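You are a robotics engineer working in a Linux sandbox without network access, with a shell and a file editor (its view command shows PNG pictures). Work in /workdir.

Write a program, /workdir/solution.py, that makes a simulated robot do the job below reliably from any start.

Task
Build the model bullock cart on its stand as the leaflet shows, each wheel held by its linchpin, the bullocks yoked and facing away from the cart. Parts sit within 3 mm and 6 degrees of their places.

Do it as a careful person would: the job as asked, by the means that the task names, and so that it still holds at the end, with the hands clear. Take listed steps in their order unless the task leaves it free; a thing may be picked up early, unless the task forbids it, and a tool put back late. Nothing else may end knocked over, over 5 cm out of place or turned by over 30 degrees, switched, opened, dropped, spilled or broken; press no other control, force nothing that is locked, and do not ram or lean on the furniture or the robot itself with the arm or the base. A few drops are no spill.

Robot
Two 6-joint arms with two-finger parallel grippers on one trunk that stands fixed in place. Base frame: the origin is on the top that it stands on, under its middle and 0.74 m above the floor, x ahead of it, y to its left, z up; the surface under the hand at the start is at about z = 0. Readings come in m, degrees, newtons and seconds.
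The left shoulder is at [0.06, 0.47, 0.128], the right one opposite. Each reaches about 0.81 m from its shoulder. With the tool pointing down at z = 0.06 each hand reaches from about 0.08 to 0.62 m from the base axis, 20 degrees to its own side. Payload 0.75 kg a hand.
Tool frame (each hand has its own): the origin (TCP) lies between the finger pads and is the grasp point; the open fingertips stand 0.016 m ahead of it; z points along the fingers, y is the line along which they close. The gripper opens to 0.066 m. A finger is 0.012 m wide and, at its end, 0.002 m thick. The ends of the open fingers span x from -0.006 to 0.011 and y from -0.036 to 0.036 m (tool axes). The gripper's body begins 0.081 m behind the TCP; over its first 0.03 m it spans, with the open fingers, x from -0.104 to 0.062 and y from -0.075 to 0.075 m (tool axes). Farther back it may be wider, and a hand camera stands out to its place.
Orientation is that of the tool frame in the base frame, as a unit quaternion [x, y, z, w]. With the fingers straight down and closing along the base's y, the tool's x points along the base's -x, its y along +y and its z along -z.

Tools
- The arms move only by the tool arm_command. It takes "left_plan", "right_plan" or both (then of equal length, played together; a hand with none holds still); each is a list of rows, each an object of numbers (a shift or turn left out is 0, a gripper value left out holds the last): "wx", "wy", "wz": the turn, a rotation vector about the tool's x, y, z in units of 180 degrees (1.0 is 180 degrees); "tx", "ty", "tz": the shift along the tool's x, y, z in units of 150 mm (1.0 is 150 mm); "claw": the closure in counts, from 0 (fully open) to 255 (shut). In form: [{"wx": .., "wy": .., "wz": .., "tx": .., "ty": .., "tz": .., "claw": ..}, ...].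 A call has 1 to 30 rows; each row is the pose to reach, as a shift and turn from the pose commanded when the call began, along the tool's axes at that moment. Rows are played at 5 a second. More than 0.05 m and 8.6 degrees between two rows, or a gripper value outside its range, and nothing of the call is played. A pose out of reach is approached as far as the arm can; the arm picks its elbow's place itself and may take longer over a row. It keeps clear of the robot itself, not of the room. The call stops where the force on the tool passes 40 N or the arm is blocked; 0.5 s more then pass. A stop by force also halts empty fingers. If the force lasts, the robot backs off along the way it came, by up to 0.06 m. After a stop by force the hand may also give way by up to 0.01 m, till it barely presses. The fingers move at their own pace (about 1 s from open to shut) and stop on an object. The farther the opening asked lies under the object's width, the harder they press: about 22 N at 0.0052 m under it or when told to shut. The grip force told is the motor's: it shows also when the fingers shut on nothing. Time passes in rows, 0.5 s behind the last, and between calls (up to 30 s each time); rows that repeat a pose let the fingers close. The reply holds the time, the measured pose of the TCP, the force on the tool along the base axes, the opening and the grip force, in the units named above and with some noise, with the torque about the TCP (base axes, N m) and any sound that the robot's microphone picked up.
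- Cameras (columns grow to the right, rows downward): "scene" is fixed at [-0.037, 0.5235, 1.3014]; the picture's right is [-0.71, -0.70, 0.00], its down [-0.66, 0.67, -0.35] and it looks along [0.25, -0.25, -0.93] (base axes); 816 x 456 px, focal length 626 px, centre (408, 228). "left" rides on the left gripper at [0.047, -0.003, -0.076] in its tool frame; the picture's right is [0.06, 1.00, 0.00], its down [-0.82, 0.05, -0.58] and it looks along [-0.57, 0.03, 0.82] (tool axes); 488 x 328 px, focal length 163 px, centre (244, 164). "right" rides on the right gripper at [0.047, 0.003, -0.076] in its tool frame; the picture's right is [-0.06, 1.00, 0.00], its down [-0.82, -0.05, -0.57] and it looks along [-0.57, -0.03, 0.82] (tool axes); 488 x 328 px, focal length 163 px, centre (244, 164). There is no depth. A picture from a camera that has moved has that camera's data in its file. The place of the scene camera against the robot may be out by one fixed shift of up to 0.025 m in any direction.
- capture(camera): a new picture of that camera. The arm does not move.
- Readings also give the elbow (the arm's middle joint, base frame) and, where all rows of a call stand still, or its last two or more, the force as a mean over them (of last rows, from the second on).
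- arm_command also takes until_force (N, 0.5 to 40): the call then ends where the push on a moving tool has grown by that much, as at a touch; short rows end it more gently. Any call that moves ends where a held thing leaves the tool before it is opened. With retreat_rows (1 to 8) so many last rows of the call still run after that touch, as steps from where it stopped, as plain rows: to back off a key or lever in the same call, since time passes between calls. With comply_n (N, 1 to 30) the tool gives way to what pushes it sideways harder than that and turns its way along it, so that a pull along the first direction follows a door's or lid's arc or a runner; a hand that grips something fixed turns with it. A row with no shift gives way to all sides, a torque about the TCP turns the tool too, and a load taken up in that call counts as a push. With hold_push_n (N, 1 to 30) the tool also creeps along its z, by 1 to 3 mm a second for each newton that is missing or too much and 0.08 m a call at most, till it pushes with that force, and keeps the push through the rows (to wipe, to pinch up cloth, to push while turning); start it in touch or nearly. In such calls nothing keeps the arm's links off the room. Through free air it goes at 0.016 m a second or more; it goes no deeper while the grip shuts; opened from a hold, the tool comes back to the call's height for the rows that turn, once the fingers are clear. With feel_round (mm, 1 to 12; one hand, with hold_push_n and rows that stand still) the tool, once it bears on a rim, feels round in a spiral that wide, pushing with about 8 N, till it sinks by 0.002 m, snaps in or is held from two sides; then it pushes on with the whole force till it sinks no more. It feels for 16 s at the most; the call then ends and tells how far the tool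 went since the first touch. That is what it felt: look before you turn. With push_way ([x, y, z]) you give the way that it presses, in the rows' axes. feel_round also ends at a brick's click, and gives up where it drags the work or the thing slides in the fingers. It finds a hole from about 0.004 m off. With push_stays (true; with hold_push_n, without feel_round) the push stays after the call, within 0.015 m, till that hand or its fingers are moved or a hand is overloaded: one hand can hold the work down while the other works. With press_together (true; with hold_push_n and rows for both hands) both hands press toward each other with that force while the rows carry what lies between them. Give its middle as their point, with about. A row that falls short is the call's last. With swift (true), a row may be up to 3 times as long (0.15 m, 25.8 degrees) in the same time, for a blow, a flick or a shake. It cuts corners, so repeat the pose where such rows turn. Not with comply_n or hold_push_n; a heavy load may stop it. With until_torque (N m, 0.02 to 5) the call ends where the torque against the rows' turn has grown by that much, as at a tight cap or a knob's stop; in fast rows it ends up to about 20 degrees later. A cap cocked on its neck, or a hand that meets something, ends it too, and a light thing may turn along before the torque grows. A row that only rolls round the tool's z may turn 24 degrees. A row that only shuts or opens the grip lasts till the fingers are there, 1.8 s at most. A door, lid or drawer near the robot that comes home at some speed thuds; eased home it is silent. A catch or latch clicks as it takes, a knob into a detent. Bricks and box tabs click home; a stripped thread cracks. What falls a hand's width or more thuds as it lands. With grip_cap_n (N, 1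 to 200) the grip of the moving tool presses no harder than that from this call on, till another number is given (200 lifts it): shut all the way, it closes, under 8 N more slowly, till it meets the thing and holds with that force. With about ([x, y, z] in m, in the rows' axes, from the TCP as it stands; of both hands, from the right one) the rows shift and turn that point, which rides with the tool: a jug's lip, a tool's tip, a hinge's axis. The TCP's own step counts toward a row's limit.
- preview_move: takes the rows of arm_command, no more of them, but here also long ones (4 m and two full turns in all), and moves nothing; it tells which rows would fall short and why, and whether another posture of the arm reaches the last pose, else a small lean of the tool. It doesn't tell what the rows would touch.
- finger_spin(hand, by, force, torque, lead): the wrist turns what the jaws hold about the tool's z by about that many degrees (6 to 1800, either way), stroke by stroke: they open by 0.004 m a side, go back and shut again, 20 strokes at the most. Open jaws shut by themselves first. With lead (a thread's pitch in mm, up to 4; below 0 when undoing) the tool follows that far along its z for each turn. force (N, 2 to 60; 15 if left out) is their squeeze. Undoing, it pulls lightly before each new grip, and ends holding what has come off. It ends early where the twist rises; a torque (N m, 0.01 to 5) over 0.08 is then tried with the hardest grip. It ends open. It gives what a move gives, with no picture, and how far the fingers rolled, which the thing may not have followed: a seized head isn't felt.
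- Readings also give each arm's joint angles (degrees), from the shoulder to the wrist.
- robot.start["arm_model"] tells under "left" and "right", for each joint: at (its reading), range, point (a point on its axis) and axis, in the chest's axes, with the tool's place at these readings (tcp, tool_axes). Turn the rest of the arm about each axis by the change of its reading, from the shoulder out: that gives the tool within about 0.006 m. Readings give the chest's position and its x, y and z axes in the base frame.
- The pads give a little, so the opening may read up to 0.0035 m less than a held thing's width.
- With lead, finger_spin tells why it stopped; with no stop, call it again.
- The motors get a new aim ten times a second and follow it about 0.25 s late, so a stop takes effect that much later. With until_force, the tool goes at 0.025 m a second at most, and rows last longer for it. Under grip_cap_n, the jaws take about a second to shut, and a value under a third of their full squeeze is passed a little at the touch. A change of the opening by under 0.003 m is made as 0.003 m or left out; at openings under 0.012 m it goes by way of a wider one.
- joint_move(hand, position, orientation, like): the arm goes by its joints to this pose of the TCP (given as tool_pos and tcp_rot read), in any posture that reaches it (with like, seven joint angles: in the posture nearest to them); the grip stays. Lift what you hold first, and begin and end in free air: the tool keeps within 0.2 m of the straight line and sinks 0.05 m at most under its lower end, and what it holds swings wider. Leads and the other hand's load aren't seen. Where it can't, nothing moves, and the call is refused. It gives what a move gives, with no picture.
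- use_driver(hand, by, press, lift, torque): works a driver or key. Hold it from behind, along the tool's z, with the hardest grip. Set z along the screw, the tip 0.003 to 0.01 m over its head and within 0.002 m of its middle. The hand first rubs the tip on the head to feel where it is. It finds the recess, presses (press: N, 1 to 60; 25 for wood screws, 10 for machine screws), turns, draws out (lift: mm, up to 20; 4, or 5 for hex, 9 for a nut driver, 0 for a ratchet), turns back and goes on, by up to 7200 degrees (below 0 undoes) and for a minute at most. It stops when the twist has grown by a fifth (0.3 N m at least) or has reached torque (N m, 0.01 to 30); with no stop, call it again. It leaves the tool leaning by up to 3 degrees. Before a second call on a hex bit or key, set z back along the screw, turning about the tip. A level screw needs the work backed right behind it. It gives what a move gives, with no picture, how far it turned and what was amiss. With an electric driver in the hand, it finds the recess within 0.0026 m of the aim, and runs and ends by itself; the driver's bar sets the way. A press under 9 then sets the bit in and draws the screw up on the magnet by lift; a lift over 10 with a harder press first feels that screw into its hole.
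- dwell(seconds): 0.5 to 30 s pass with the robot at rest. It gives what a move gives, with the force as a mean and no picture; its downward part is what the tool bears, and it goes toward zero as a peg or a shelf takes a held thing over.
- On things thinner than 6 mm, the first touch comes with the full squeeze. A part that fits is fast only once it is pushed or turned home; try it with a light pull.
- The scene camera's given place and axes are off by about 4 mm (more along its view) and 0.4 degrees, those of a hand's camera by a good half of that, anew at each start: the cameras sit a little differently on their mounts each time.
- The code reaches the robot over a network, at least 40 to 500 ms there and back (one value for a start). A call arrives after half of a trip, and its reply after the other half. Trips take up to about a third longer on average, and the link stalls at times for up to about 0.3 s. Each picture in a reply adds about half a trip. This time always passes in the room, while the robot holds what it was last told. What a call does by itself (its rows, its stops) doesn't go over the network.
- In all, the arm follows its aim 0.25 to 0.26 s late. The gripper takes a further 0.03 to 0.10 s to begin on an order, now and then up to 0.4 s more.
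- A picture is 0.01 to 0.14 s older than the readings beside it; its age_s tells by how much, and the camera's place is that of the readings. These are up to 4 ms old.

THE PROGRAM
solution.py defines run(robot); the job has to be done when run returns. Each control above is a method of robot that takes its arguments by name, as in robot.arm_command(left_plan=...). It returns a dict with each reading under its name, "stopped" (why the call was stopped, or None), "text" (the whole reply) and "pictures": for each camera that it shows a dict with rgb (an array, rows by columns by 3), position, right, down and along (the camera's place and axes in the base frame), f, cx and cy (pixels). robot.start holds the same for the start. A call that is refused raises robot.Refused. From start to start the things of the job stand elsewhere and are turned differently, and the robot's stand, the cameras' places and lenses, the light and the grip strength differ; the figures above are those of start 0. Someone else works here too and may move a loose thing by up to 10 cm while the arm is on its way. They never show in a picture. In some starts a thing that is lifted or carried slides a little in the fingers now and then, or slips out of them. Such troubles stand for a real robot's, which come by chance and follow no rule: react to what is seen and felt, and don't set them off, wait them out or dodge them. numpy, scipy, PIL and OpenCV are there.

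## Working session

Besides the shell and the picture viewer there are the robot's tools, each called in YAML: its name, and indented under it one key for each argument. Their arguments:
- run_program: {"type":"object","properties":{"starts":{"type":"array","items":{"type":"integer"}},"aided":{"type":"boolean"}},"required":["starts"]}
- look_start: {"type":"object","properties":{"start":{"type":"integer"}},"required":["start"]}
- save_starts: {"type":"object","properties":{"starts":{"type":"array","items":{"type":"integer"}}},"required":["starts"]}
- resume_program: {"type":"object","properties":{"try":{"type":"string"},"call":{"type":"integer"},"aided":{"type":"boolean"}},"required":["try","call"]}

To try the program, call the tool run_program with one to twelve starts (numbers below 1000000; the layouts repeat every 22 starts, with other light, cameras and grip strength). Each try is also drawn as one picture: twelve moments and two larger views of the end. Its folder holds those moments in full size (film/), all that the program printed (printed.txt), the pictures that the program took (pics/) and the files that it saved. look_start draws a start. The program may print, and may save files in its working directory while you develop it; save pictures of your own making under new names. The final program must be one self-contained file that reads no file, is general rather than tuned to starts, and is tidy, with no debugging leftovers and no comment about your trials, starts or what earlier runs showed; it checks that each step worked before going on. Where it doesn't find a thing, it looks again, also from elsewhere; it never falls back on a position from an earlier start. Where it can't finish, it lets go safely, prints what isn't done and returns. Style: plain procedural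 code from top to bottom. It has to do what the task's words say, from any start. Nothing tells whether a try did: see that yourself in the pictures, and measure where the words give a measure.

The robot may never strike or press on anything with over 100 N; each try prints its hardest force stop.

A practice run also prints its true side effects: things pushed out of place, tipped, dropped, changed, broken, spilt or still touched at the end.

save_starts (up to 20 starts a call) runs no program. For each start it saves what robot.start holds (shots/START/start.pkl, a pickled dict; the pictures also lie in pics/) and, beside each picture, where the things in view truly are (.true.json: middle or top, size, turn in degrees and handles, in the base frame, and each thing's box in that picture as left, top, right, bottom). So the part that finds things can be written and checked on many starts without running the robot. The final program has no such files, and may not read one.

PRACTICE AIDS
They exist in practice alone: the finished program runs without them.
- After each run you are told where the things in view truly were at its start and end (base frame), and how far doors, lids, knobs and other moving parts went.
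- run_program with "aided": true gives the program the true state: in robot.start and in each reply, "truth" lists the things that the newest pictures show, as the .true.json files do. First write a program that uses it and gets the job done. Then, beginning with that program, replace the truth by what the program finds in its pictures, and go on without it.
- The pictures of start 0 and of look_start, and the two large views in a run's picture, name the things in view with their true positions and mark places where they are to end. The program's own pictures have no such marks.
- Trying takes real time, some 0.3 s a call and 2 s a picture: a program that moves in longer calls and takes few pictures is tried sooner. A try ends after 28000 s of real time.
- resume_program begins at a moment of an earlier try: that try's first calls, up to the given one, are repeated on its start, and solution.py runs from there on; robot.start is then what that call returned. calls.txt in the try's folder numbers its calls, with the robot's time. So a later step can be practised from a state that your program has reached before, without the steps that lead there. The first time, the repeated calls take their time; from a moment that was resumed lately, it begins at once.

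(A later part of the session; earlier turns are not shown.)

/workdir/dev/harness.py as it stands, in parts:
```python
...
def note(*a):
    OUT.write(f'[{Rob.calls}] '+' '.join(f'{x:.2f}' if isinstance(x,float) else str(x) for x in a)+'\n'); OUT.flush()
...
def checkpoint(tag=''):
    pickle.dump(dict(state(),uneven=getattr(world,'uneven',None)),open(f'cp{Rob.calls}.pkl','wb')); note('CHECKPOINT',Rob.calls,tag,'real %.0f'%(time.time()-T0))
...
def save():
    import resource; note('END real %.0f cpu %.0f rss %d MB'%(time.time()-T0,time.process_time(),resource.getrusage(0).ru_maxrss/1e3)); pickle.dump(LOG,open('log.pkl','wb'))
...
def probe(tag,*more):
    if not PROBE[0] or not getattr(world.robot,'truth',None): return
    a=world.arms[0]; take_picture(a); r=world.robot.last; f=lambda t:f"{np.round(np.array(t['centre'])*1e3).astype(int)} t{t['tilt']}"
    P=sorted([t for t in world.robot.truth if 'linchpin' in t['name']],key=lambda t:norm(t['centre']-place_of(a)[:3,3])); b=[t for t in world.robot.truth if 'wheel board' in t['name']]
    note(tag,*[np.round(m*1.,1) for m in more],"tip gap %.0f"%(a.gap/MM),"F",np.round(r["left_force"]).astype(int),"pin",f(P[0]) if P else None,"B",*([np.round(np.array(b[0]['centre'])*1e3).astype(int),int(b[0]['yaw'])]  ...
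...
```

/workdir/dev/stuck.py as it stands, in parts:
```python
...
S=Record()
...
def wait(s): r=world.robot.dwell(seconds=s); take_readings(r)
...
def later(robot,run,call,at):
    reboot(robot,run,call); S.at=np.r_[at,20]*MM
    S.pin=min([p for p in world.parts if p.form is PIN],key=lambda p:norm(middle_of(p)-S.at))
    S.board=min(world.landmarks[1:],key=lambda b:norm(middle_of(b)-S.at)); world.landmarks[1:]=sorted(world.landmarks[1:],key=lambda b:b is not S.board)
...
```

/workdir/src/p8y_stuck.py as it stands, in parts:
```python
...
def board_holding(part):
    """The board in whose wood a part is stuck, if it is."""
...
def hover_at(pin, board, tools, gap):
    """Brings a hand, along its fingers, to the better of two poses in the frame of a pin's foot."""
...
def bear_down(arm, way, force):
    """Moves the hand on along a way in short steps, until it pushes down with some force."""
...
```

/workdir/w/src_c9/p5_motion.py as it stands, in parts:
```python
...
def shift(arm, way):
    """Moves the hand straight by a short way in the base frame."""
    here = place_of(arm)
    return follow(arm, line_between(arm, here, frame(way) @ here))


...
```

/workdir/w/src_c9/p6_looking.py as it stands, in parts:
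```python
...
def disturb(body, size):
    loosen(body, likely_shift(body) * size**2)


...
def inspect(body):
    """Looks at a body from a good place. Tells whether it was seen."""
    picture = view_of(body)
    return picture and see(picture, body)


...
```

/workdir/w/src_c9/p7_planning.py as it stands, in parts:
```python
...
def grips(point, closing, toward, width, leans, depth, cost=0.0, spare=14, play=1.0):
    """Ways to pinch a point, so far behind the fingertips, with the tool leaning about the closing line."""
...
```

```bash
cd /workdir; cat src/p8_actions.py src/p9_job.py; cat dev/harness.py
```

```text
# ---------------------------------------------------------------- taking, passing and seating a part

FINGERTIPS = np.array([TIP]) * MM


def watch(arm, size, watcher=None):
    """Measures how the part lies in the hand, with the hand's own camera and perhaps the other's."""
    part = arm.held
    if arm.gap < 0.8 * MM:
        lose(arm)
        raise Loss("the %s has slipped out of the fingers" % part.name)
    disturb(part, size)
    before = part.pose  # dev
    seen = watcher and look(watcher, part)
    seen = look(arm, part, 0 if seen else 0.65) or seen
    slid = to_twist(frame(-TIP * MM) @ part.pose @ inv(before) @ frame(TIP * MM)) * U6  # dev
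    if norm(slid[:3]) > 2 or norm(slid[3:]) > 5: note("SLID", part.name, slid, -place_of(arm)[2, :3])  # dev
    return seen


def confirm(body):
    """Makes sure of where a thing is, and looks for it if it is not where it was."""
    if body.known and (inspect(body) or inspect(body)):
        return
    say("looking for", body.name)
    if body in world.parts and np.hypot(*misfit(body)[:2]) < body.depth + 2 * STAND_OFF:
        put_in_seat(body)
        if inspect(body) and inspect(body):
            return attach(body, None)
    find(body, [])
    inspect(body)


def close_on(arm, part, grip, way):
    """Brings the open hand in along a way to a grip on the part, and shuts it."""
    def tool(out):
        return frame(way * out) @ place_of(part) @ grip.tool

    set_gap(arm, opening(grip))
    travel(arm, tool(1.3))
    if look(arm, part) is False:
        raise Setback("the %s is not where it was" % part.name)
    try:
        settle(arm, line_between(arm, tool(1.3), tool(0.8)), FINGERTIPS, 0.6, 1.5 * MM, 3)
        if look(arm, part) is False:
            raise Setback("the %s is not where it was" % part.name)
        for _ in range(3):
            line = line_between(arm, tool(0.9), tool(0))
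            if off_line(arm, line, FINGERTIPS, 0.8) < 1.1 * MM:
                break
            settle(arm, line, FINGERTIPS, 0.8, 0.7 * MM, 5)
            look(arm, part)
        note("at grip", to_twist(inv(tool(0)) @ place_of(arm)) * U6)
        set_gap(arm, 0)
        note("gap", arm.gap / MM, grip.width / MM)
        spare = 0.3 * MM if part.parent in world.arms else 3 * MM
        if not -min(5 * MM, 1.2 * MM + 0.14 * grip.width) < arm.gap - grip.width < spare:
            set_gap(arm, opening(grip))
            raise Setback("the fingers missed the " + part.name)
    except Setback:
        shift(arm, way)
        disturb(part, 1)
        raise
    attach(part, arm)
    arm.held = part


def let_go(arm, way):
    """Opens the fingers a little and draws them off along a way; upward, at first by the shoulder alone."""
    set_gap(arm, arm.gap + LET_GO + 1 * MM)
    arm.held = None
    if unit(way)[2] > 0.99:
        follow(arm, arm.joints - np.outer((0, 5, 10, 14), dip(arm, place_of(arm))))
    return shift(arm, way)


def set_down(arm):
    """Lays what a hand holds on a free place, to be found again later."""
    park(arm.other)
    for tool in resting_places(arm, arm.held):
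        if travel_to_any(arm, [frame(25 * MM * Z) @ tool]):
            follow(arm, line_between(arm, place_of(arm), tool))
            lose(arm)
            let_go(arm, 30 * MM * Z)
            return
    raise Setback("no place to lay down the " + arm.held.name)


def pick(part):
    way = Z * 28 * MM
    arm, grip = plan_pick(part, way)
    park(arm.other)
    close_on(arm, part, grip, way)
    if is_on_axle(part):
        part.goal = nearest_seat(part)
        push_home(arm, part, line_between(arm, place_of(arm), tool_for(part, -1 * MM), 2.5 * MM), None)
        release(arm, part, None)
    else:
        shift(arm, way)
        watch(arm, 1.2)
        note("lifted", to_twist(inv(grip.tool) @ inv(part.pose)) * U6, arm.gap / MM)


def hand_over(giver, part, grip):
    taker, places = giver.other, meeting_places(giver, part, grip)
    if not len(places):
        raise Setback("no place to pass the " + part.name)
    park(taker)
    travel(giver, places[0] @ inv(part.pose))
    watch(giver, 0.5)
    inspect(part)
    back = -(places[0] @ grip.tool)[:3, 2] * 25 * MM
    close_on(taker, part, grip, back)
    if not let_go(giver, -place_of(giver)[:3, 2] * 35 * MM):
        set_gap(giver, 0)
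        attach(part, giver)
        giver.held = part
        let_go(taker, back)
        raise Setback("the hands caught on each other")
    watch(taker, 1.2, giver)
    note("passed", to_twist(inv(grip.tool) @ inv(part.pose)) * U6, taker.gap / MM)


def tool_for(part, out):
    """The pose of the hand that holds a part when that is so far out of its seat."""
    return place_of(part.base) @ frame(part.way * out) @ part.goal @ inv(part.pose)


def show(arm, part):
    """Holds a part out in the open, where the other hand's camera measures how it lies in the fingers."""
    seated = tool_for(part, 0)
    about = frame(-apply(seated @ part.pose, part.form.middle))
    tools = frame((0.3, 0.17 * SHOULDER[arm.side][1], 0.18)) @ np.array(ROUND) @ about @ seated
    costs = strain(arm, tools) + 0.4 * abs(joints_at(arm.side, tools) - joints_at(arm.side, seated)).max(1)
    park(arm.other)
    travel_to_any(arm, tools[cheapest(costs, 4)])
    watch(arm, 0.5)
    seen = 0
    for attempt in range(5):
        if inspect(part):
            seen += 1
        elif not seen:
            watch(arm, attempt)
        note("shown", seen, vagueness(part, arm, part.feet) / MM)
        if seen and vagueness(part, arm, part.feet) < part.tolerance * (0.7 + 0.3 * seen):
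            break
    park(arm.other)
    if not seen:
        raise Setback("the %s cannot be made out in the hand" % part.name)


def way_in(arm, part, spare):
    """Lines of readings: one that ends just before the seat, and one on from there a little way into it."""
    if part.way[2] == 0:
        before = tool_for(part, part.depth + (3 + spare) * MM)
        return (line_between(arm, tool_for(part, part.depth + STAND_OFF), before, 3 * MM),
                line_between(arm, before, tool_for(part, part.depth - 13 * MM), 2.5 * MM))
    # Going down by the shoulder alone leaves the other joints where they have settled.
    tool = tool_for(part, part.depth - 0.7 * MM)
    rim, down = readings_for(arm, tool), dip(arm, tool)
    heights = np.r_[part.kind.hover, np.arange(part.kind.hover - 5, -1, -3.3) + 5][:-1]
    return rim - np.outer(np.r_[heights, 5] + spare, down), rim + np.outer((-4, -2, 0, 1.5, 3), down)


def aim(arm, part, watcher):
    """Brings a part to rest just before its seat. Gives the line on which it is to go in."""
    for attempt in range(10):
        watch(arm, 0.05, watcher)
        before, inside = way_in(arm, part, 0 if attempt else 4)
        feet, doubt = apply(part.pose, part.feet), vagueness(part, arm, part.feet)
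        note("aim", off_line(arm, before, feet, 0.1) / MM, "doubt", doubt / MM, vagueness(part, part.base, part.feet) / MM, np.array(misfit(part)) * U6[1:4])
        if max(world.stand.misses, part.base.misses) > 1:
            raise Setback("the %s is not where it was" % part.base.name)
        if part.misses > 2 + part.tries or doubt > (0.8 + 0.2 * part.tries) * MM + 1.5 * part.tolerance:
            raise Setback("the %s has shifted in the fingers" % part.name)
        tolerance = part.tolerance * min(1 + 0.2 * attempt, 2)
        if attempt == 9 or attempt and off_line(arm, before, feet, 0.1) < 1.15 * tolerance:
            return inside
        settle(arm, before, feet, 0.1, tolerance * (1 if attempt else 3))


def jog(part):
    """Allows for a touch having moved the stand and the part's base."""
    disturb(world.stand, 0.4)
    if part.base is world.bed:
        disturb(world.bed, 0.4)


def push_home(arm, part, line, watcher):
    """Moves a part along a line, and on into its seat for as long as it follows. Gives how far out it stays."""
    before = min(misfit(part)[0], part.depth)
    for overshoot in (0, 1, 2, 2):
        follow(arm, line)
        jog(part)
        watch(arm, 0.4, watcher)
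        out = misfit(part)[0]
        note("entered", np.array(misfit(part)) * U6[1:4], "hand", to_twist(inv(tool_for(part, 0)) @ place_of(arm)) * U6)
        if out < 1.5 * MM or out > before - 1.3 * MM and (part.way[2] or out > part.depth / 2):
            break
        before, end = out, 0.5 * MM if part.way[2] else -overshoot * MM
        line = line_between(arm, place_of(arm), tool_for(part, end), 2.5 * MM)
    return out


def put_in_seat(part):
    put(part, part.seat if part.form is PIN else nearest_seat(part), spread(0.25, 0.6), part.base)
    disturb(part, 1 if part.form is PIN else 0.4)


def check(part, seen=None):
    """Looks at a part until it is clear whether it sits in its place. No single view decides against it."""
    ayes = noes = 0
    for _ in range(7):
        if seen and is_seated(part):
            ayes += 1
            if ayes > noes and vagueness(part, part.base, [part.form.middle]) < (0.45 + 0.15 * ayes) * MM:
                break
        elif seen is not None:
            noes += 1
            if noes > ayes + 1:
                break
            put_in_seat(part)
        seen = inspect(part)
        note("inspected", seen, np.array(misfit(part)) * U6[1:4], vagueness(part, part.base, [part.form.middle]) / MM)
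    part.done = ayes > noes and is_seated(part)
    part.askew = part.done and part.form is PIN and not straighten(part)


def rest_on_base(part):
    """Lets a part ride with its base, allowing for it to sink the rest of the way."""
    sink = np.r_[part.way * misfit(part)[0], 0, 0, 0]
    attach(part, part.base)
    if part.form is PIN:
        put_in_seat(part)
    disturb(part, 0.6)
    loosen(part, own_doubt(part, np.outer(sink, sink), place_of(part.base)))


def release(arm, part, watcher):
    rest_on_base(part)
    let_go(arm, Z * 20 * MM)
    jog(part)
    seen = any([look(camera, part) for camera in (arm, watcher) if camera]) or None
    note("released", seen, np.array(misfit(part)) * U6[1:4], vagueness(part, part.base, [part.form.middle]) / MM)
    check(part, seen)
    if not part.done:
        attach(part, None)
        raise Setback("the %s is not in its place" % part.name)


def seat(arm, part, goal):
    part.goal = goal
    show(arm, part)
    travel(arm, tool_for(part, part.depth + STAND_OFF))
    watch(arm, 0.1)
    arm.bound_for = [tool_for(part, part.depth * k) for k in (0, 0.5, 1)]
    views = good_views(arm.other, part, (0.12, 0.2), arm.bound_for[-1] @ inv(place_of(arm)))
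    watcher = arm.other if travel_to_any(arm.other, views) else None
    arm.bound_for = []
    checkpoint("standoff")
    for attempt in range(3):
        # After a miss the aim is scattered a little, in case it has a steady error.
        scatter = 0.15 * MM * min(attempt + part.tries, 4)
        part.goal = frame(np.cross(part.way, world.chance.normal(size=3)) * scatter) @ goal
        out = push_home(arm, part, aim(arm, part, watcher), watcher)
        if out < 0.53 * part.depth:
            return release(arm, part, watcher)
        say("miss", part.name, out / MM)
        shift(arm, place_of(part.base)[:3, :3] @ part.way * (part.depth + 10 * MM - out))
        jog(part)
        disturb(part, 0.2)
    raise Setback("the %s does not go in" % part.name)


# ---------------------------------------------------------------- the job


def advance(part):
    """Does the next thing that a part needs."""
    for arm in world.arms:
        if arm.held and arm.held is not part:
            set_down(arm)
    for mark in world.landmarks:
        if mark.misses > 1 and (mark is world.stand or part.parent not in world.arms):
            confirm(mark)
    if part.base is world.bed and world.bed.misses > 1:
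        check(world.bed)
    elif part.parent in world.arms:
        goal, grip = plan_held(part.parent, part)
        if grip:
            hand_over(part.parent, part, grip)
        else:
            seat(part.parent, part, goal)
    else:
        confirm(part)
        if is_seated(part):
            rest_on_base(part)
            check(part)
        if board_holding(part):
            work_loose(part, board_holding(part))
        elif not part.done:
            pick(part)


def build():
    """Works through the parts in their order. At every third setback a part is laid down and the cart looked over."""
    for _ in range(250):
        part = next((part for part in world.parts if not part.done), None)
        if not part:
            return
        try:
            advance(part)
        except (Setback, Loss) as setback:
            say(setback)
            part.tries += 1
            if part.tries > 15:
                raise Defeat(setback) from None
            if part.tries % 3 == 0:
                with suppress(Setback, Loss):
                    if part.parent in world.arms:
                        set_down(part.parent)
                    if part.tries % 6 == 0 and not any(arm.held for arm in world.arms):
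                        survey()
                    review()
        checkpoint(part.name + " done" * part.done)
    raise Defeat("the work makes no headway")


def review():
    """Looks once more at all that has been built."""
    for part in filter(attrgetter("done"), world.parts):
        disturb(part, 0.5)
        with suppress(Setback):
            check(part)
    note("review", [part.name for part in world.parts if not part.done])


def run(robot):
    set_up(robot)
    list_things()
    try:
        survey()
        checkpoint("survey")
        for _ in range(3):
            build()
            review()
            if all(part.done for part in world.parts):
                break
    except Trouble as trouble:
        print("Stopped:", trouble)
    for arm in world.arms * 3:
        with suppress(Trouble):
            if arm.held:
                set_down(arm)
            park(arm)
    left = [part.name for part in world.parts if part.askew or not part.done]
    print("Not in place: " + ", ".join(left) if left else "The cart is built.")
"""development only: logging, truth"""
from lib import *
import lib,os
LOG=[]; T0=time.time(); NPIC=[0]; TRUTH={}
np.set_printoptions(precision=2,suppress=True,linewidth=200)
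OUT=open('notes.txt','w') if os.getcwd().startswith('/workdir/runs') else sys.stdout
def note(*a):
    OUT.write(f'[{Rob.calls}] '+' '.join(f'{x:.2f}' if isinstance(x,float) else str(x) for x in a)+'\n'); OUT.flush()
def say(*a): note(*a); print(f'[{Rob.calls}]',*[f'{x:.2f}' if isinstance(x,float) else x for x in a])
class Rob:
    calls=0
    def __init__(s,robot): s.r=robot; s.start=robot.start; s.Refused=robot.Refused; s.keep(robot.start); s.last=robot.start
    def keep(s,r):
        if r.get('truth'):
            s.truth=r['truth']
            for t in r['truth']: TRUTH.setdefault(t['name'],[]).append(t)
    def __getattr__(s,n):
        if n.startswith('__'): raise AttributeError(n)
        def f(**kw):
            r=getattr(s.r,n)(**kw); Rob.calls+=1; s.keep(r)
            if n!='capture': s.last=r
            if r.get('stopped') or 'out of reach' in r.get('text',''): note('!!',n,r.get('stopped'),' '.join(l for l in r['text'].split('\n') if not l.startswith(('left_','right_','chest')))[:400])
            return r
        return f
def state():
    return dict(span=world.span,uneven=None,doubt=world.doubt.copy(),bodies={b.name:dict(pose=b.pose.copy(),parent=b.parent and b.parent.name,known=b.known,**({k:np.copy(getattr(b,k)) for k in('joints','offsets','lag','command','gap')} if b.side else {}),
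        held=b.held.name if b.side and b.held else None,extra={k:v for k,v in vars(b).items() if k in('done','tries','misses','goal')}) for b in world.bodies})
def restore(S):
    world.doubt=S['doubt'].copy(); world.span=S.get('span',(-1,1)); world.uneven=S.get('uneven') or cKDTree([(9,9)]); N={b.name:b for b in world.bodies}
    for n,d in S['bodies'].items():
        b=N[{'left board':'first board','right board':'second board'}.get(n,n)]; b.pose=d['pose'].copy(); b.parent=N.get(d['parent']); b.known=d['known']; vars(b).update(d.get('extra',{}))
        if b.side:
            for k in('joints','offsets','lag','command'): setattr(b,k,d[k].copy())
            b.gap=float(d['gap']); b.form=hand_shape(b.gap); b.held=N.get(d['held'])
def checkpoint(tag=''):
    pickle.dump(dict(state(),uneven=getattr(world,'uneven',None)),open(f'cp{Rob.calls}.pkl','wb')); note('CHECKPOINT',Rob.calls,tag,'real %.0f'%(time.time()-T0))
_take=lib.take_picture
def take_picture(arm):
    p=_take(arm); p.n=len(LOG)
    with open('rgb.bin','ab') as f: f.write(p.rgb.astype(np.uint8).tobytes())
    LOG.append(dict(call=Rob.calls,side=arm.side,f=p.f,centre=p.centre,state=state(),fits=[],truth=getattr(world.robot,'truth',None)))
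    return p
def log_try(b,g,ev): pass
lib.log_try=log_try
def log_fit(p,body,fit,good,extra=0):
    if fit: fit.extra=extra
    if not hasattr(p,'n'): return
    if fit:
        LOG[p.n]['fits'].append(Record(name=body.name,uv=fit.edges.uv.astype(np.float32),good=fit.edges.good,ok=good,text=f'{body.name} n{fit.count} s{fit.support:.2f} m{fit.merit:.2f} e{fit.evidence:.1f} x{getattr(fit,"surprise",0):.0f}'+(' WIDE' if np.any(getattr(fit,'extra',0)) else ''),pose=fit.pose))
        if (body not in world.landmarks and not getattr(body,'done',0) and not body.side) or (not good and fit.count>60) or (good and np.any(fit.extra)): note(f' pic{p.n}',p.arm.side[0],LOG[p.n]['fits'][-1].text,'' if good else 'REJECT')
    elif body not in world.landmarks and not getattr(body,'done',0) and not body.side: note(f' pic{p.n}',p.arm.side[0],body.name,'not in view')
def save():
    import resource; note('END real %.0f cpu %.0f rss %d MB'%(time.time()-T0,time.process_time(),resource.getrusage(0).ru_maxrss/1e3)); pickle.dump(LOG,open('log.pkl','wb'))
lib.note=note; lib.log_fit=log_fit; lib.take_picture=take_picture
def Rz(d): return turn(Z,d*DEG)
def truth_pose(t):
    n=t['name']; c=np.array(t['centre']); y=t.get('yaw',0); up=t.get('tilt',0)<45; f=t.get('foot_top_z',[0])[0]
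    at=lambda R,mid:frame(c-R[:3,:3]@np.array(mid)*MM)@R
    if n=='cart stand': return frame(c*[1,1,0])@Rz(y-90)
    if 'board' in n: return frame(c*[1,1,0])@Rz(y+90)
    if n=='cart leaflet': return frame((c[0]-.0965,c[1],0))@Rz(y+90)
    if n=='cart wheel': return at(Rz(y)@turn(X,np.pi/2) if not up else Rz(y),(0,0,0))
    if n=='brass linchpin': return at(Rz(y) if up else Rz(y)@turn(X,np.pi/2),(0,0,18.5))
    if 'doll' in n: return at(Rz(y),(0,0,20.7))
    if 'bullock' in n: return at(Rz(y-90),(10,0,42.7))
    if n=='cart bed': return at(Rz(y-90),(-9.5,0,13))
    if 'rail' in n: return at(Rz(y+90),(0,0,21.5))
    if 'yoke' in n: return at(Rz(y+90),(0,0,5))
lib.say=say; lib.checkpoint=checkpoint
NAMES={'cart stand':['stand'],'cart wheel board':['first board'],'cart body board':['second board'],'cart leaflet':['leaflet'],'cart wheel':['left wheel','right wheel'],'brass linchpin':['left linchpin','right linchpin'],'white toy bullock':['white bullock'],'black toy bullock':['black bullock'],'cart bed':['bed'],'cart side rail':['left rail','right rail'],'green peg doll':['doll'],'cart yoke':['yoke']}
def init_truth():
    B={b.name:b for b in world.things}
    for n,T in TRUTH.items():
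        for t in sorted(T,key=lambda t:t['centre'][1]):
            free=[B[k] for k in NAMES.get(n,[]) if not B[k].known]
            if free and not any(B[k].known and norm(middle_of(B[k])-t['centre'])<.015 for k in NAMES[n]):
                b=free[0]; put(b,truth_pose(t),spread((2,2,.3),(.05,.05,1)) if b in world.landmarks else spread(1.5,1.5))
def calib():
    init_truth()
    for a,pts in zip(world.arms,([(.33,.2,.02),(.35,.42,.02),(.22,.55,.02),(.2,.36,.02),(.35,.1,.02)],[(.35,-.04,.02),(.35,.12,.02),(.3,-.1,.02)])):
        see(take_picture(a),a,0); park(a.other)
        for p in pts:
            V,c=views_of(a,np.array(p),(.22,.3),10,45); travel(a,V[min(5,len(V)-1)]); look(a); init_truth()
        set_gap(a,.02); see(take_picture(a),a,0); set_gap(a,.066)
        note(a.side,a.offsets/DEG,to_twist(inv(MOUNTS[a.side])@a.camera.pose)*U6)
    say('unknown',[b.name for b in world.things if not b.known])
def start_no(): return int(os.getcwd().split('start')[-1])
def survey_truth():
    init_truth()
    for a in world.arms: see(take_picture(a),a,0)
    for a,pts in zip(world.arms,([(.38,.2),(.4,.42),(.22,.55),(.22,.35),(.22,.12)],[(.4,-.02),(.36,-.17),(.22,-.08),(.3,.12)])):
        park(a.other)
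        for p in pts:
            V,c=views_of(a,np.r_[p,.02],(.26,.31),0,35); travel_to_any(a,V[:5]); look(a); init_truth()
        set_gap(a,.02); see(take_picture(a),a,0); set_gap(a,.066)
    say('unknown',[b.name for b in world.things if not b.known])
def resume(robot,run,call):
    """continue lib.run from a checkpoint of an earlier try"""
    def set_up_(r):
        keep=lib.renew_command; lib.renew_command=lambda a:None
        _set_up(Record(start=pickle.load(open('/workdir/shots/0/start.pkl','rb')))); lib.renew_command=keep; world.robot=r
    def survey_():
        restore(pickle.load(open(f'/workdir/runs/{run}/cp{call}.pkl','rb'))); Rob.calls=call
    lib.set_up=set_up_; lib.survey=survey_; lib.run(Rob(robot))
_set_up=lib.set_up

def true_tilt(b):
    T=[t for t in getattr(world.robot,'truth',[]) if b.name in NAMES.get(t['name'],[])]
    if not T: return 'TRUE ?'
    t=min(T,key=lambda t:norm(t['centre']-middle_of(b))); return f"TRUE {t.get('tilt')} {t['centre']}"
lib.true_tilt=true_tilt
def reboot(robot,run,call):
    """state of a checkpoint, without running the job"""
    keep=lib.renew_command; lib.renew_command=lambda a:None
    _set_up(Record(start=pickle.load(open('/workdir/shots/0/start.pkl','rb')))); lib.renew_command=keep; world.robot=Rob(robot); list_things()
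    restore(pickle.load(open(f'/workdir/runs/{run}/cp{call}.pkl','rb'))); Rob.calls=call
    return {b.name:b for b in world.bodies}
def quick(robot,sides=('left',)):
    """calibrate from the truth with a few pictures"""
    set_up(Rob(robot)); list_things(); init_truth(); world.floor=.09
    for a,pts in zip(world.arms,([(.38,.2),(.38,.42),(.25,.55),(.25,.35)],[(.4,-.02),(.36,-.17),(.22,-.08),(.3,.12)])):
        if a.side not in sides: continue
        for gap in (.02,.066): set_gap(a,gap); see(take_picture(a),a,0)
        park(a.other)
        for p in pts:
            V,c=views_of(a,np.r_[p,.02],(.24,.29),0,35); travel_to_any(a,V[:5]); placed_picture(a,None if 0 else a.camera); init_truth()
    world.floor=0
    return {b.name:b for b in world.bodies}
def tr(*names):
    return ' | '.join(f"{t['name'][-8:]} {np.round(np.array(t['centre'])*1e3)} t{t.get('tilt')} y{t.get('yaw')}" for t in world.robot.truth if any(n in t['name'] for n in names))
def drop_test(robot,names,seed=0):
    """let go of some parts in mid-air, once each, to practise finding them again"""
    ch=np.random.default_rng(seed); todo={n:ch.choice(['show','aim']) for n in names}; _show,_aim=lib.show,lib.aim
    def drop(arm,part,phase):
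        if todo.get(part.name)==phase:
            del todo[part.name]; say('TEST DROP',part.name,phase,middle_of(part)/MM); set_gap(arm,.066); lose(arm); shift(arm,Z*.03); raise Loss('dropped')
    def show(arm,part): _show(arm,part); drop(arm,part,'show')
    def aim(arm,part,w): drop(arm,part,'aim'); return _aim(arm,part,w)
    lib.show=show; lib.aim=aim
PROBE=[True]
def probe(tag,*more):
    if not PROBE[0] or not getattr(world.robot,'truth',None): return
    a=world.arms[0]; take_picture(a); r=world.robot.last; f=lambda t:f"{np.round(np.array(t['centre'])*1e3).astype(int)} t{t['tilt']}"
    P=sorted([t for t in world.robot.truth if 'linchpin' in t['name']],key=lambda t:norm(t['centre']-place_of(a)[:3,3])); b=[t for t in world.robot.truth if 'wheel board' in t['name']]
    note(tag,*[np.round(m*1.,1) for m in more],"tip gap %.0f"%(a.gap/MM),"F",np.round(r["left_force"]).astype(int),"pin",f(P[0]) if P else None,"B",*([np.round(np.array(b[0]['centre'])*1e3).astype(int),int(b[0]['yaw'])] if b else []))
lib.probe=probe
```

```bash
cd /workdir; cat w/s.sh; cat w/sub.py; ls runs/074_start21/ | head -20; tail -22 runs/074_start21/notes.txt | cut -c1-150; cat src/p6x_search.py | sed -n 1,260p
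```

```text
for r in "$@"; do echo "== $r"; grep -E " tip |!!|SETB|free after|\] at |^\[[0-9]+\] #" runs/$r/notes.txt | sed -e 's/  */ /g' -e 's/\[ /[/g' -e 's/ tip gap/ g/' -e 's/!! arm_command stopped.*passed its limit.*/!! 40N/' | cut -c1-${W:-125}; done
def sub(f,a,b,n=1):
    f=f if '/' in f else __import__('glob').glob('/workdir/src/'+f+'_*.py')[0]
    s=open(f).read(); assert s.count(a)>=1,(f,a); assert n==0 or s.count(a)==1,('many',f,a); open(f,'w').write(s.replace(a,b))
def fn(f,name,new):
    """replace a top-level function (with decorators kept)"""
    import re
    f=__import__('glob').glob('/workdir/src/'+f+'_*.py')[0]; s=open(f).read()
    m=re.search(r'^def '+name+r'\(.*?(?=\n\n\n|\n\Z|\Z)',s,re.S|re.M); assert m,name
    if new.strip(): s=s[:m.start()]+new.strip('\n')+s[m.end():]
    else: s=s[:m.start()].rstrip('\n')+s[m.end():]
    open(f,'w').write(s)
calls.txt
cp182.pkl
film
film.png
log.pkl
notes.txt
pics
printed.txt
rgb.bin
solution.py
[151] at tip gap 21 F [2 0 4] pin [221 520  20] t0 B [345 450   7] -90
[153] turned tip gap 22 F [-2  1 -6] pin [223 521  20] t7 B [346 450   7] -90
[155] waited tip gap 22 F [ 0  1 -4] pin [223 521  20] t7 B [346 450   7] -90
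[157] waited tip gap 22 F [ 2  0 -4] pin [223 521  20] t7 B [346 450   7] -90
[159] waited tip gap 22 F [ 1  0 -3] pin [223 521  20] t7 B [346 450   7] -90
[161] waited tip gap 22 F [ 2  1 -2] pin [223 521  20] t7 B [346 450   7] -90
[161] views left left linchpin 45 45 34.84 (np.float64(0.1094036229720252), np.float64(0.16940362297202521))
[163]  pic8 l left linchpin n56 s0.99 m0.83 e2.5 x1 
[166] settle 0 0.73 [-0.03 -0.2   0.1  -0.17 -0.11  0.01] [ 1.  1.  1.  0. -1.  0.]
[167]  pic9 l left linchpin n47 s0.97 m0.83 e2.3 x0 
[169] settle 0 0.54 [ 0.21 -0.02 -0.12 -0.16  0.23  0.32] [ 1.  1.  1.  1. -1.  0.]
[169] # hover 1 [0.51 0.51] [-0.22  0.25 -0.59 -0.07  0.21  0.04]
[170] at tip gap 22 F [ 1 -1  4] pin [223 521  20] t7 B [346 450   7] -90
[172] turned tip gap 22 F [ 0  1 -7] pin [224 518  20] t15 B [347 448   7] -90
[174] waited tip gap 22 F [-1  1 -6] pin [223 517  20] t24 B [347 448   7] -90
[176] waited tip gap 22 F [ 1  0 -4] pin [223 517  20] t24 B [347 448   7] -90
[178] waited tip gap 22 F [ 1  0 -2] pin [223 517  20] t24 B [347 448   7] -90
[180] waited tip gap 22 F [ 1  0 -2] pin [223 517  20] t24 B [347 448   7] -90
[180] views left left linchpin 45 45 33.98 (np.float64(0.1094036229720252), np.float64(0.16940362297202521))
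[182]  pic16 l left linchpin n60 s1.00 m0.82 e2.5 x3 
[182] CHECKPOINT 182 end real 40
[182] END real 40 cpu 4 rss 182 MB


# ---------------------------------------------------------------- finding things

WORK_AREA = np.array([(0.08, -0.34), (0.56, 0.72)])
SPOTS = np.array([(x, y, 0.02) for k, y in enumerate(np.linspace(-0.22, 0.62, 7)) for x in (0.21, 0.38)[::(-1) ** k]])
# The boards raise or sink what lies on them by about this much from a middle height.
SUPPORT = 10 * MM


def resting_poses(form, twins, rests):
    """The distinct ways in which a shape may lie on a level top, with its middle over the origin."""
    poses = []
    for rest, spin in itertools.product(rests, ROUND):
        axes = spin @ from_twist(np.r_[0, 0, 0, rest] * DEG)
        if all(abs((axes @ twins - other)[:, :3, :3]).max((1, 2)).min() > 0.01 for other in poses):
            lowest = apply(axes, form.corners)[:, 2].min()
            poses.append(frame(-apply(axes, form.middle) * (1, 1, 0) - lowest * Z) @ axes)
    return poses


def rays_through(picture, uv):
    return np.c_[(uv - picture.centre) / picture.f, np.ones(len(uv))]


def places_by_colour(picture, body, height, size):
    """Places at a height that the picture shows near the body's chief colour, where nothing known has it."""
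    camera = place_of(picture.arm.camera)
    mask = likeness(picture, body.form.solids[0].paint, 0.7) > 0.5
    rays = rays_through(picture, np.c_[columns, rows])
    ways = rays @ camera[:3, :3].T
    reach = (camera[2, 3] / np.maximum(-ways[:, 2], 0.01))[:, None]
    spots = (camera[:3, 3] + ways * reach)[:, :2]
    free = np.flatnonzero(((spots > WORK_AREA[0] - 0.05) & (spots < WORK_AREA[1] + 0.05)).all(1))
    for other in world.arms + world.things:
        if other.known and (other.form is body.form or other not in world.landmarks):
            free = free[~hidden(other.form, inv(camera) @ place_of(other), (rays * reach)[free], 2.5 / picture.f)]
    mask = np.zeros(mask.shape, np.uint8)
    mask[rows[free], columns[free]] = 1
    step = int(np.clip(size / 9, 1, 6))
    rows, columns = np.nonzero(cv2.dilate(mask, np.ones((int(0.7 * size) | 1,) * 2))[::step, ::step])
    ways = unit(rays_through(picture, step * np.c_[columns, rows])) @ camera[:3, :3].T
    places = camera[:3, 3] + ways * ((camera[2, 3] - height) / np.maximum(-ways[:, 2], 0.01))[:, None]
    near = norm(places - camera[:3, 3], axis=1) < 0.3 + 4 * body.form.radius
    return places[near & ((places[:, :2] > WORK_AREA[0]) & (places[:, :2] < WORK_AREA[1])).all(1)]


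def tossed_poses(part):
    """Some of the ways in which a part that fell may lie, leaning on other things or on top of them."""
    chance, poses = world.chance, []
    for rest in chance.choice(part.rests, 150):
        middle = apply(rest, part.form.middle)
        lean = from_twist(np.r_[0, 0, 0, chance.normal(size=3) * chance.uniform(5, 35) * DEG])
        poses.append(frame(middle + chance.choice([0.01, 0.03, 0.07]) * Z) @ lean @ frame(-middle) @ rest)
    return poses


def sightings(picture, body, rests):
    """A few poses, well apart, at which a picture may show a thing that rests in one of some ways."""
    camera, form, found = place_of(picture.arm.camera), body.form, []
    view, floor = inv(camera), SUPPORT * (body in world.parts)
    heights = np.round([apply(rest, form.middle)[2] for rest in rests], 3)
    for height in set(heights):
        size = picture.f * form.radius / max(camera[2, 3] - max(height - 0.04, 0), 0.05)
        blur = int(np.clip(size / 12 + 0.5, 1, 5))
        places = places_by_colour(picture, body, floor + height, size) - height * Z
        cells = np.unique(np.round(unit(places - camera[:3, 3])[:, :2] / 0.35), axis=0, return_inverse=True)[1].ravel()
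        for cell, rest in itertools.product(set(cells), np.array(rests)[heights == height]):
            here = places[cells == cell]
            edges = outline(picture, form, view @ frame(here.mean(0)) @ rest, [own_hand(picture.arm)])
            if len(edges.uv) > 15:
                moves = np.tile(frame(), (len(here), 1, 1))
                moves[:, :3, 3] = (here - here.mean(0)) @ camera[:3, :3]
                scores = (merits(picture, thinned(edges, 100), moves, blur) - CHANCE_MERIT) * edges.weight.sum() ** 0.25
                found += [(scores[k], frame(here[k]) @ rest) for k in np.argsort(-scores)[:3]]
    poses, corners, apart = [], form.corners[::len(form.corners) // 8], 0.45 * form.radius
    for _, pose in sorted(found, key=lambda pair: -pair[0]):
        if all(norm(apply(pose, corners) - apply(other, corners), axis=1).max() > apart for other in poses):
            poses.append(pose)
        if len(poses) == 5:
            break
    return poses


def recall(postures):
    """Puts the arms, in thought, as they were when a picture was taken."""
    for arm, (joints, form) in zip(world.arms, postures):
        set_joints(arm, joints)
        arm.form = form


def put_at_rest(body, pose, lean, mm, degrees):
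    tilt, sunk = (lean, 6 + 0.6 * lean) if body in world.parts else (0.05, 0.3)
    put(body, pose, spread((mm, mm, sunk), (tilt, tilt, degrees)))


@lru_cache(300)
def guesses(picture, body, lean):
    """The best sightings of a thing in a picture, each with its fit; lean is how many degrees off level it may lie."""
    recall(picture.postures)
    found = []
    for pose in sightings(picture, body, body.rests if lean < 10 else tossed_poses(body)):
        put_at_rest(body, pose, lean, 3 + 0.04 * body.form.radius / MM, max(lean, 6))
        fit = fit_body(picture, body) if share_in_view(picture, body) > 0.55 else None
        if fit and fit.evidence > -0.4:
            found.append(Record(picture=picture, pose=pose, fit=fit, promise=fit.evidence * fit.merit + 1))
    return sorted(found, key=lambda guess: -guess.promise)[:3]


def try_out(body, guess, pictures, lean):
    """Takes a guess for true and follows it through the other pictures. Gives the evidence of each."""
    recall(guess.picture.postures)
    put_at_rest(body, guess.pose, lean, 40, 20)
    take_fit(guess.picture, body, guess.fit)
    loose, evidence, shown = body in world.parts, [guess.fit.evidence], []
    for picture in pictures:
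        recall(picture.postures)
        share, distance = share_in_view(picture, body), norm(middle_of(body) - place_of(picture.arm.camera)[:3, 3])
        if picture is not guess.picture and share > (0.6 if loose else 0.3) and distance < 0.3 + 3 * body.form.radius:
            shown.append((distance / share, picture))
    for _, picture in sorted(shown, key=itemgetter(0))[:4 if loose else 11]:
        recall(picture.postures)
        fit = fit_body(picture, body)
        if fit:
            evidence.append(fit.evidence)
            if is_sound(fit) and (loose or fit.merit > 0.6):
                take_fit(picture, body, fit)
    log_try(body, guess, evidence)
    return np.array(evidence)


def beliefs():
    return world.doubt.copy(), [dict(vars(body)) for body in world.bodies]


def believe(doubt, bodies):
    world.doubt = doubt.copy()
    for body, values in zip(world.bodies, bodies):
        vars(body).update(values)


def is_double(body):
    """Whether a thing has been put where another one of its kind is."""
    for other in world.things:
        if other.form is body.form and other.known and other is not body:
            apart = cKDTree(body.cover[:, :3]).query(apply(relative(body, other)[0], other.cover[:, :3]))[0]
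            return (apart < 2.5 * MM + 0.03 * body.form.radius).mean() > 0.3
    return False


def identify(body, pictures, lean):
    """Puts a thing where some pictures bear out that it is. Failing that, gives the places worth a closer look."""
    now, before, trials = postures(), beliefs(), []
    found = [guess for picture in pictures for guess in guesses(picture, body, lean)]
    for guess in sorted(found, key=lambda guess: -guess.promise)[:8 if body in world.parts else 4]:
        believe(*before)
        evidence = try_out(body, guess, pictures, lean) - 9 * is_double(body)
        guess.promise = 0.85 * min(guess.promise, evidence.sum() + 1)
        trials.append(Record(evidence=evidence, place=middle_of(body), beliefs=beliefs()))
    trials.sort(key=lambda trial: -trial.evidence.sum())
    best = np.sort(trials[0].evidence)[::-1] if trials else []
    sure = len(best) > 1 and best[0] > 1 and best[1] > 0.5 and best.mean() > 0.4
    believe(*(trials[0].beliefs if sure else before))
    body.known, body.disputed = sure, sure and best[-1] < -1.5
    note("identify", body.name, body.known, best, trials[0].place / MM if trials else "")
    recall(now)
    return [trial.place for trial in trials if trial.evidence.sum() > 0]


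def pictures_of(point, arms, distance):
    """A picture of a point from above, with the first of some arms that gets there."""
    for arm in arms:
        with suppress(Setback):
            tools = views_of(arm, point, (distance, distance + 0.04), 0, 40)[0][:25]
            if len(tools):
                park(arm.other)
            if travel_to_any(arm, world.chance.permutation(tools)[:3]):
                return [take_picture(arm)]
    return []


def keep_above_the_unknown():
    heights = [apply(rest, body.form.corners)[:, 2].max() for body in world.landmarks + world.parts
               for rest in body.rests if not body.known]
    world.floor = max(heights, default=0) + SUPPORT


def find(body, pictures):
    """Looks from ever more places, adding to the pictures, until a thing is found."""
    body.known, looked, last = False, [-9 * Z], np.clip(middle_of(body), (*WORK_AREA[0], 0), (*WORK_AREA[1], 0.05))
    keep_above_the_unknown()
    for attempt in range(60):
        hunches = identify(body, pictures, (2, 6, 12)[attempt % 3] if attempt > 3 and body in world.parts else 2)
        if body.known:
            break
        hunches = [hunch for hunch in hunches if (norm(looked - hunch, axis=1) < 0.02).sum() < 3]
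        if hunches and attempt % 4 < 3:
            point, distance = hunches[0], world.floor + 0.1
        else:
            spots = np.vstack([last, SPOTS])
            visits = (norm(spots[:, None] - looked, axis=2) < 1e-6).sum(1)
            point, distance = spots[np.argmin(0.3 * visits + norm(spots - last, axis=1))], 0.2
        looked.append(point)
        pictures += pictures_of(point, free_arms(point), distance)
    world.floor, body.misses = 0, 0
    if not body.known:
        raise Defeat("the %s is nowhere to be seen" % body.name)


def forget():
    """Drops what earlier pictures told, except how the finished parts sit."""
    world.doubt *= np.kron(np.eye(len(world.doubt) // 6), np.ones((6, 6)))
    for arm in world.arms:
        arm.offsets, arm.camera.pose = np.zeros(6), MOUNTS[arm.side]
        world.doubt[arm.offset_slot, arm.offset_slot] = READING_DOUBT
        world.doubt[arm.camera.slot, arm.camera.slot] = MOUNT_DOUBT
    for body in world.things:
        body.known = body in world.parts and body.done


def tour():
    """Pictures of the whole table from both hands, whose cameras first measure their own fingers."""
    keep_above_the_unknown()
    pictures = []
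    for arm in world.arms:
        for gap in (20 * MM, FULL_GAP):
            set_gap(arm, gap)
            picture = take_picture(arm)
            see(picture, arm, 0)
        pictures.append(picture)
    left, right = world.arms
    for arm, spots in ((right, SPOTS[SPOTS[:, 1] < 0.25][::-1]), (left, SPOTS[SPOTS[:, 1] > 0.05])):
        for spot in spots:
            pictures += pictures_of(spot, [arm], 0.23)
    return pictures


def survey():
    """Finds the stand, the boards and the loose parts. If the pictures disagree, a thing has moved: it starts anew."""
    for _ in range(3):
        forget()
        pictures = tour()
        for mark in world.landmarks:
            find(mark, pictures)
        if not any(mark.disputed for mark in world.landmarks):
            break
        say("survey disputed")
    # The leaflet leans away behind all three, and other things lie to either side of them.
    corners = np.vstack([apply(place_of(mark), mark.form.corners) for mark in world.landmarks])
    world.span = corners[:, 1].min() - 0.02, corners[:, 1].max() + 0.06
    put(world.leaflet, frame((corners[:, 0].max() + 0.01, middle_of(world.stand)[1], 0)), spread(1, 1))
    for part in sorted(world.parts, key=lambda part: -part.form.radius):
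        if not part.done:
            find(part, pictures)
    # Where the parts lie now, the boards have slots and rests.
    taken = [apply(place_of(part), part.cover[:, :3])[:, :2] for part in world.parts]
    world.uneven = cKDTree(np.vstack(taken + [world.uneven.data]))
```

```bash
cd /workdir; cat >> dev/stuck.py <<'EOF'
def holds(robot,run,call,at,spots):
    later(robot,run,call,at); pin=S.pin; board=board_holding(pin)
    for (x,y),forces in spots:
        G=grips((x,y,3),X,-Z,0,[0],0)+grips((x,y,3),Y,-Z,0,[0],0)
        try: arm=hover_at(pin,board,np.array([g.tool for g in G]),1*MM)
        except Setback as s: note('# SETB',s); continue
        for f in forces:
            bear_down(arm,-16*MM*Z,f)
            for _ in range(2): wait(10); probe('hold',x,y,f)
        shift(arm,35*MM*Z); probe('off'); disturb(pin,3); disturb(board,2); inspect(pin)
    checkpoint('end')
EOF
cat > solution.py <<'EOF'
import sys; sys.path.insert(0,'/workdir/dev')
from stuck import *
def run(robot):
  try: holds(robot,'074_start21',182,(223,517),[((30,0),(10,18,28)),((0,-22),(12,24)),((0,22),(12,24))])
  finally: save()
EOF
tail -3 runs/074_start21/calls.txt
```

```text
180 368.4 s capture
181 370.8 s arm_command
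182 371.0 s capture
```

resume_program:
  try: "074_start21"
  call: 182
  aided: true

```text
start 21: the program ran to its end; ended at 629 s after 91 calls; force stops 0; side effects: none; picture: runs/075_start21/film.png
truly, at the start (base frame, m): cart stand middle [0.306, 0.183, 0.04], turned -90.0 degrees; cart wheel middle [0.405, 0.525, 0.044], turned 0.0 degrees; brass linchpin middle [0.221, 0.52, 0.02], turned 51.0 degrees; cart side rail middle [0.377, -0.121, 0.026], turned -92.0 degrees; cart wheel middle [0.405, 0.45, 0.044], turned 0.0 degrees; brass linchpin middle [0.193, 0.476, 0.006], turned -12.0 degrees; cart side rail middle [0.374, -0.176, 0.026], turned -92.0 degrees; white toy bullock middle [0.394, 0.37, 0.047], turned -90.0 degrees; black toy bullock middle [0.378, -0.062, 0.047], turned -92.0 degrees; cart bed middle [0.316, 0.006, 0.035], turned -92.0 degrees; cart yoke middle [0.227, -0.12, 0.027], turned -92.0 degrees; green peg doll middle [0.251, 0.627, 0.021], turned -111.0 degrees; cart body board middle [0.309, -0.074, 0.011], turned -92.0 degrees; green cloth middle [0.388, -0.278, 0.024], its own corners [[0.388, -0.267, 0.001], [0.304, -0.326, 0.002], [0.439, -0.246, 0.033], [0.515, -0.295, 0.001]], 17% lying open; cart leaflet middle [0.605, 0.209, 0.133], turned -90.0 degrees; yellow plug middle [0.259, -0.392, 0.02], turned -90.0 degrees
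truly, at the end (base frame, m): cart stand middle [0.308, 0.18, 0.04], turned -91.0 degrees; cart wheel middle [0.374, 0.223, 0.057], turned 179.0 degrees; brass linchpin middle [0.219, 0.518, 0.02], turned 55.0 degrees; cart side rail middle [0.377, -0.121, 0.026], turned -92.0 degrees; cart wheel middle [0.372, 0.135, 0.057], turned 179.0 degrees; brass linchpin middle [0.193, 0.476, 0.006], turned -12.0 degrees; cart side rail middle [0.374, -0.176, 0.026], turned -92.0 degrees; white toy bullock middle [0.397, 0.368, 0.047], turned -90.0 degrees; black toy bullock middle [0.378, -0.062, 0.047], turned -92.0 degrees; cart bed middle [0.316, 0.006, 0.035], turned -92.0 degrees; cart yoke middle [0.227, -0.12, 0.027], turned -92.0 degrees; green peg doll middle [0.251, 0.627, 0.021], turned -111.0 degrees; cart wheel board middle [0.348, 0.448, 0.007], turned -90.0 degrees; white plug middle [0.259, 0.704, 0.02], turned -90.0 degrees; yellow plug middle [0.259, -0.434, 0.02], turned -90.0 degrees; yellow plug middle [0.259, -0.392, 0.02], turned -90.0 degrees
```

```bash
cd /workdir; sh w/s.sh 075_start21
```

```text
== 075_start21
[190] # hover 2 [0.54 0.54 0.54 0.86] [-0.15 -0.22 -0.51 -0.12 0.08 -0.19]
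[195] down g 0 F [0 -1 12] pin [224 517 20] t24 B [347 448 7] -90
[197] hold 30.00 0.00 10.00 g 0 F [-1 -2 15] pin [224 517 20] t27 B [347 448 7] -90
[199] hold 30.00 0.00 10.00 g 0 F [-4 -2 15] pin [223 517 20] t28 B [347 448 7] -90
[201] down g 0 F [-4 -2 19] pin [223 517 20] t28 B [347 448 7] -90
[203] hold 30.00 0.00 18.00 g 0 F [-4 -2 20] pin [223 517 20] t28 B [347 448 7] -90
[205] hold 30.00 0.00 18.00 g 0 F [-5 -2 19] pin [223 518 20] t28 B [347 448 7] -90
[208] down g 0 F [-8 -1 37] pin [223 517 20] t28 B [347 448 7] -90
[210] hold 30.00 0.00 28.00 g 0 F [-8 -2 37] pin [223 517 20] t28 B [347 448 7] -90
[212] hold 30.00 0.00 28.00 g 0 F [-9 -2 37] pin [222 518 20] t28 B [348 448 7] -90
[214] off g 0 F [-1 0 -6] pin [222 518 20] t28 B [348 448 7] -90
[226] # hover 2 [0.76 0.76 0.56 inf] [-0.01 0.73 0.08 0.04 0.08 -1.03]
[230] down g 0 F [1 0 13] pin [222 518 20] t25 B [348 448 7] -90
[232] hold 0.00 -22.00 12.00 g 0 F [-1 0 13] pin [222 518 20] t27 B [348 448 7] -90
[234] hold 0.00 -22.00 12.00 g 0 F [-1 1 12] pin [221 517 20] t28 B [348 448 7] -90
[237] down g 0 F [-6 1 25] pin [221 517 20] t28 B [348 448 7] -90
[239] hold 0.00 -22.00 24.00 g 0 F [-6 1 26] pin [221 518 20] t28 B [348 448 7] -90
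[241] hold 0.00 -22.00 24.00 g 0 F [-6 1 26] pin [221 518 20] t28 B [348 448 7] -90
[243] off g 0 F [2 -1 -7] pin [221 517 20] t28 B [348 448 7] -90
[253] # hover 2 [0.61 0.6 0.56 0.67] [-0.25 -0.11 0.18 -0.02 -0.12 -0.55]
[257] down g 0 F [-1 0 12] pin [220 518 20] t26 B [348 448 7] -90
[259] hold 0.00 22.00 12.00 g 0 F [0 -1 13] pin [220 517 20] t27 B [348 448 7] -90
[261] hold 0.00 22.00 12.00 g 0 F [-1 0 13] pin [220 518 20] t28 B [348 448 7] -90
[265] down g 0 F [-2 -2 30] pin [220 518 20] t28 B [348 448 7] -90
[267] hold 0.00 22.00 24.00 g 0 F [-4 -3 32] pin [220 518 20] t28 B [348 448 7] -90
[269] hold 0.00 22.00 24.00 g 0 F [-5 -4 31] pin [219 518 20] t28 B [348 448 7] -90
[271] off g 0 F [1 0 -7] pin [219 518 20] t28 B [348 448 7] -90
```

```bash
cd /workdir; ls -d runs/0[4-7]*; W=100 sh w/s.sh 056_start8 | tail -28
```

```text
runs/040_start14
runs/040_start21
runs/040_start30
runs/040_start36
runs/040_start41
runs/040_start43
runs/040_start8
runs/042_start1
runs/042_start14
runs/042_start17
runs/042_start21
runs/042_start8
runs/043_start8
runs/044_start8
runs/045_start8
runs/046_start8
runs/047_start8
runs/048_start8
runs/049_start8
runs/050_start8
runs/051_start8
runs/052_start14
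runs/053_start14
runs/054_start14
runs/055_start8
runs/056_start8
runs/057_start8
runs/058_start14
runs/059_start14
runs/060_start14
runs/061_start14
runs/062_start14
runs/063_start14
runs/064_start14
runs/065_start17
runs/066_start21
runs/067_start1
runs/068_start21
runs/069_start21
runs/070_start21
runs/071_start21
runs/072_start21
runs/073_start21
runs/074_start21
runs/075_start21
== 056_start8
[184] # hover 1 [0.49 0.49] [0.37 1.23 -0.63 0.15 -0.08 -0.15]
[193] hold g 25 F [-3 -2 21] pin [309 525 24] t21 B [336 447] -88
[195] hold g 25 F [-3 -1 21] pin [309 525 26] t20 B [336 447] -88
[197] hold g 25 F [-3 -2 20] pin [310 525 28] t18 B [336 447] -88
[199] hold g 25 F [-3 -2 20] pin [312 525 28] t18 B [337 447] -88
[201] hold g 25 F [-3 -1 20] pin [313 525 28] t17 B [337 447] -88
[203] hold g 25 F [-3 -2 20] pin [314 525 29] t16 B [337 447] -88
[205] hold g 25 F [-3 -2 20] pin [314 525 30] t15 B [337 447] -88
[207] hold g 25 F [-4 -1 20] pin [314 525 30] t14 B [337 447] -88
[209] hold g 25 F [-4 -2 20] pin [314 525 30] t14 B [337 447] -88
[211] hold g 25 F [-2 -2 20] pin [314 525 30] t13 B [337 448] -88
[213] hold g 25 F [-4 -1 20] pin [314 525 30] t13 B [337 448] -88
[215] hold g 25 F [-3 -1 20] pin [314 525 30] t12 B [337 448] -88
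```

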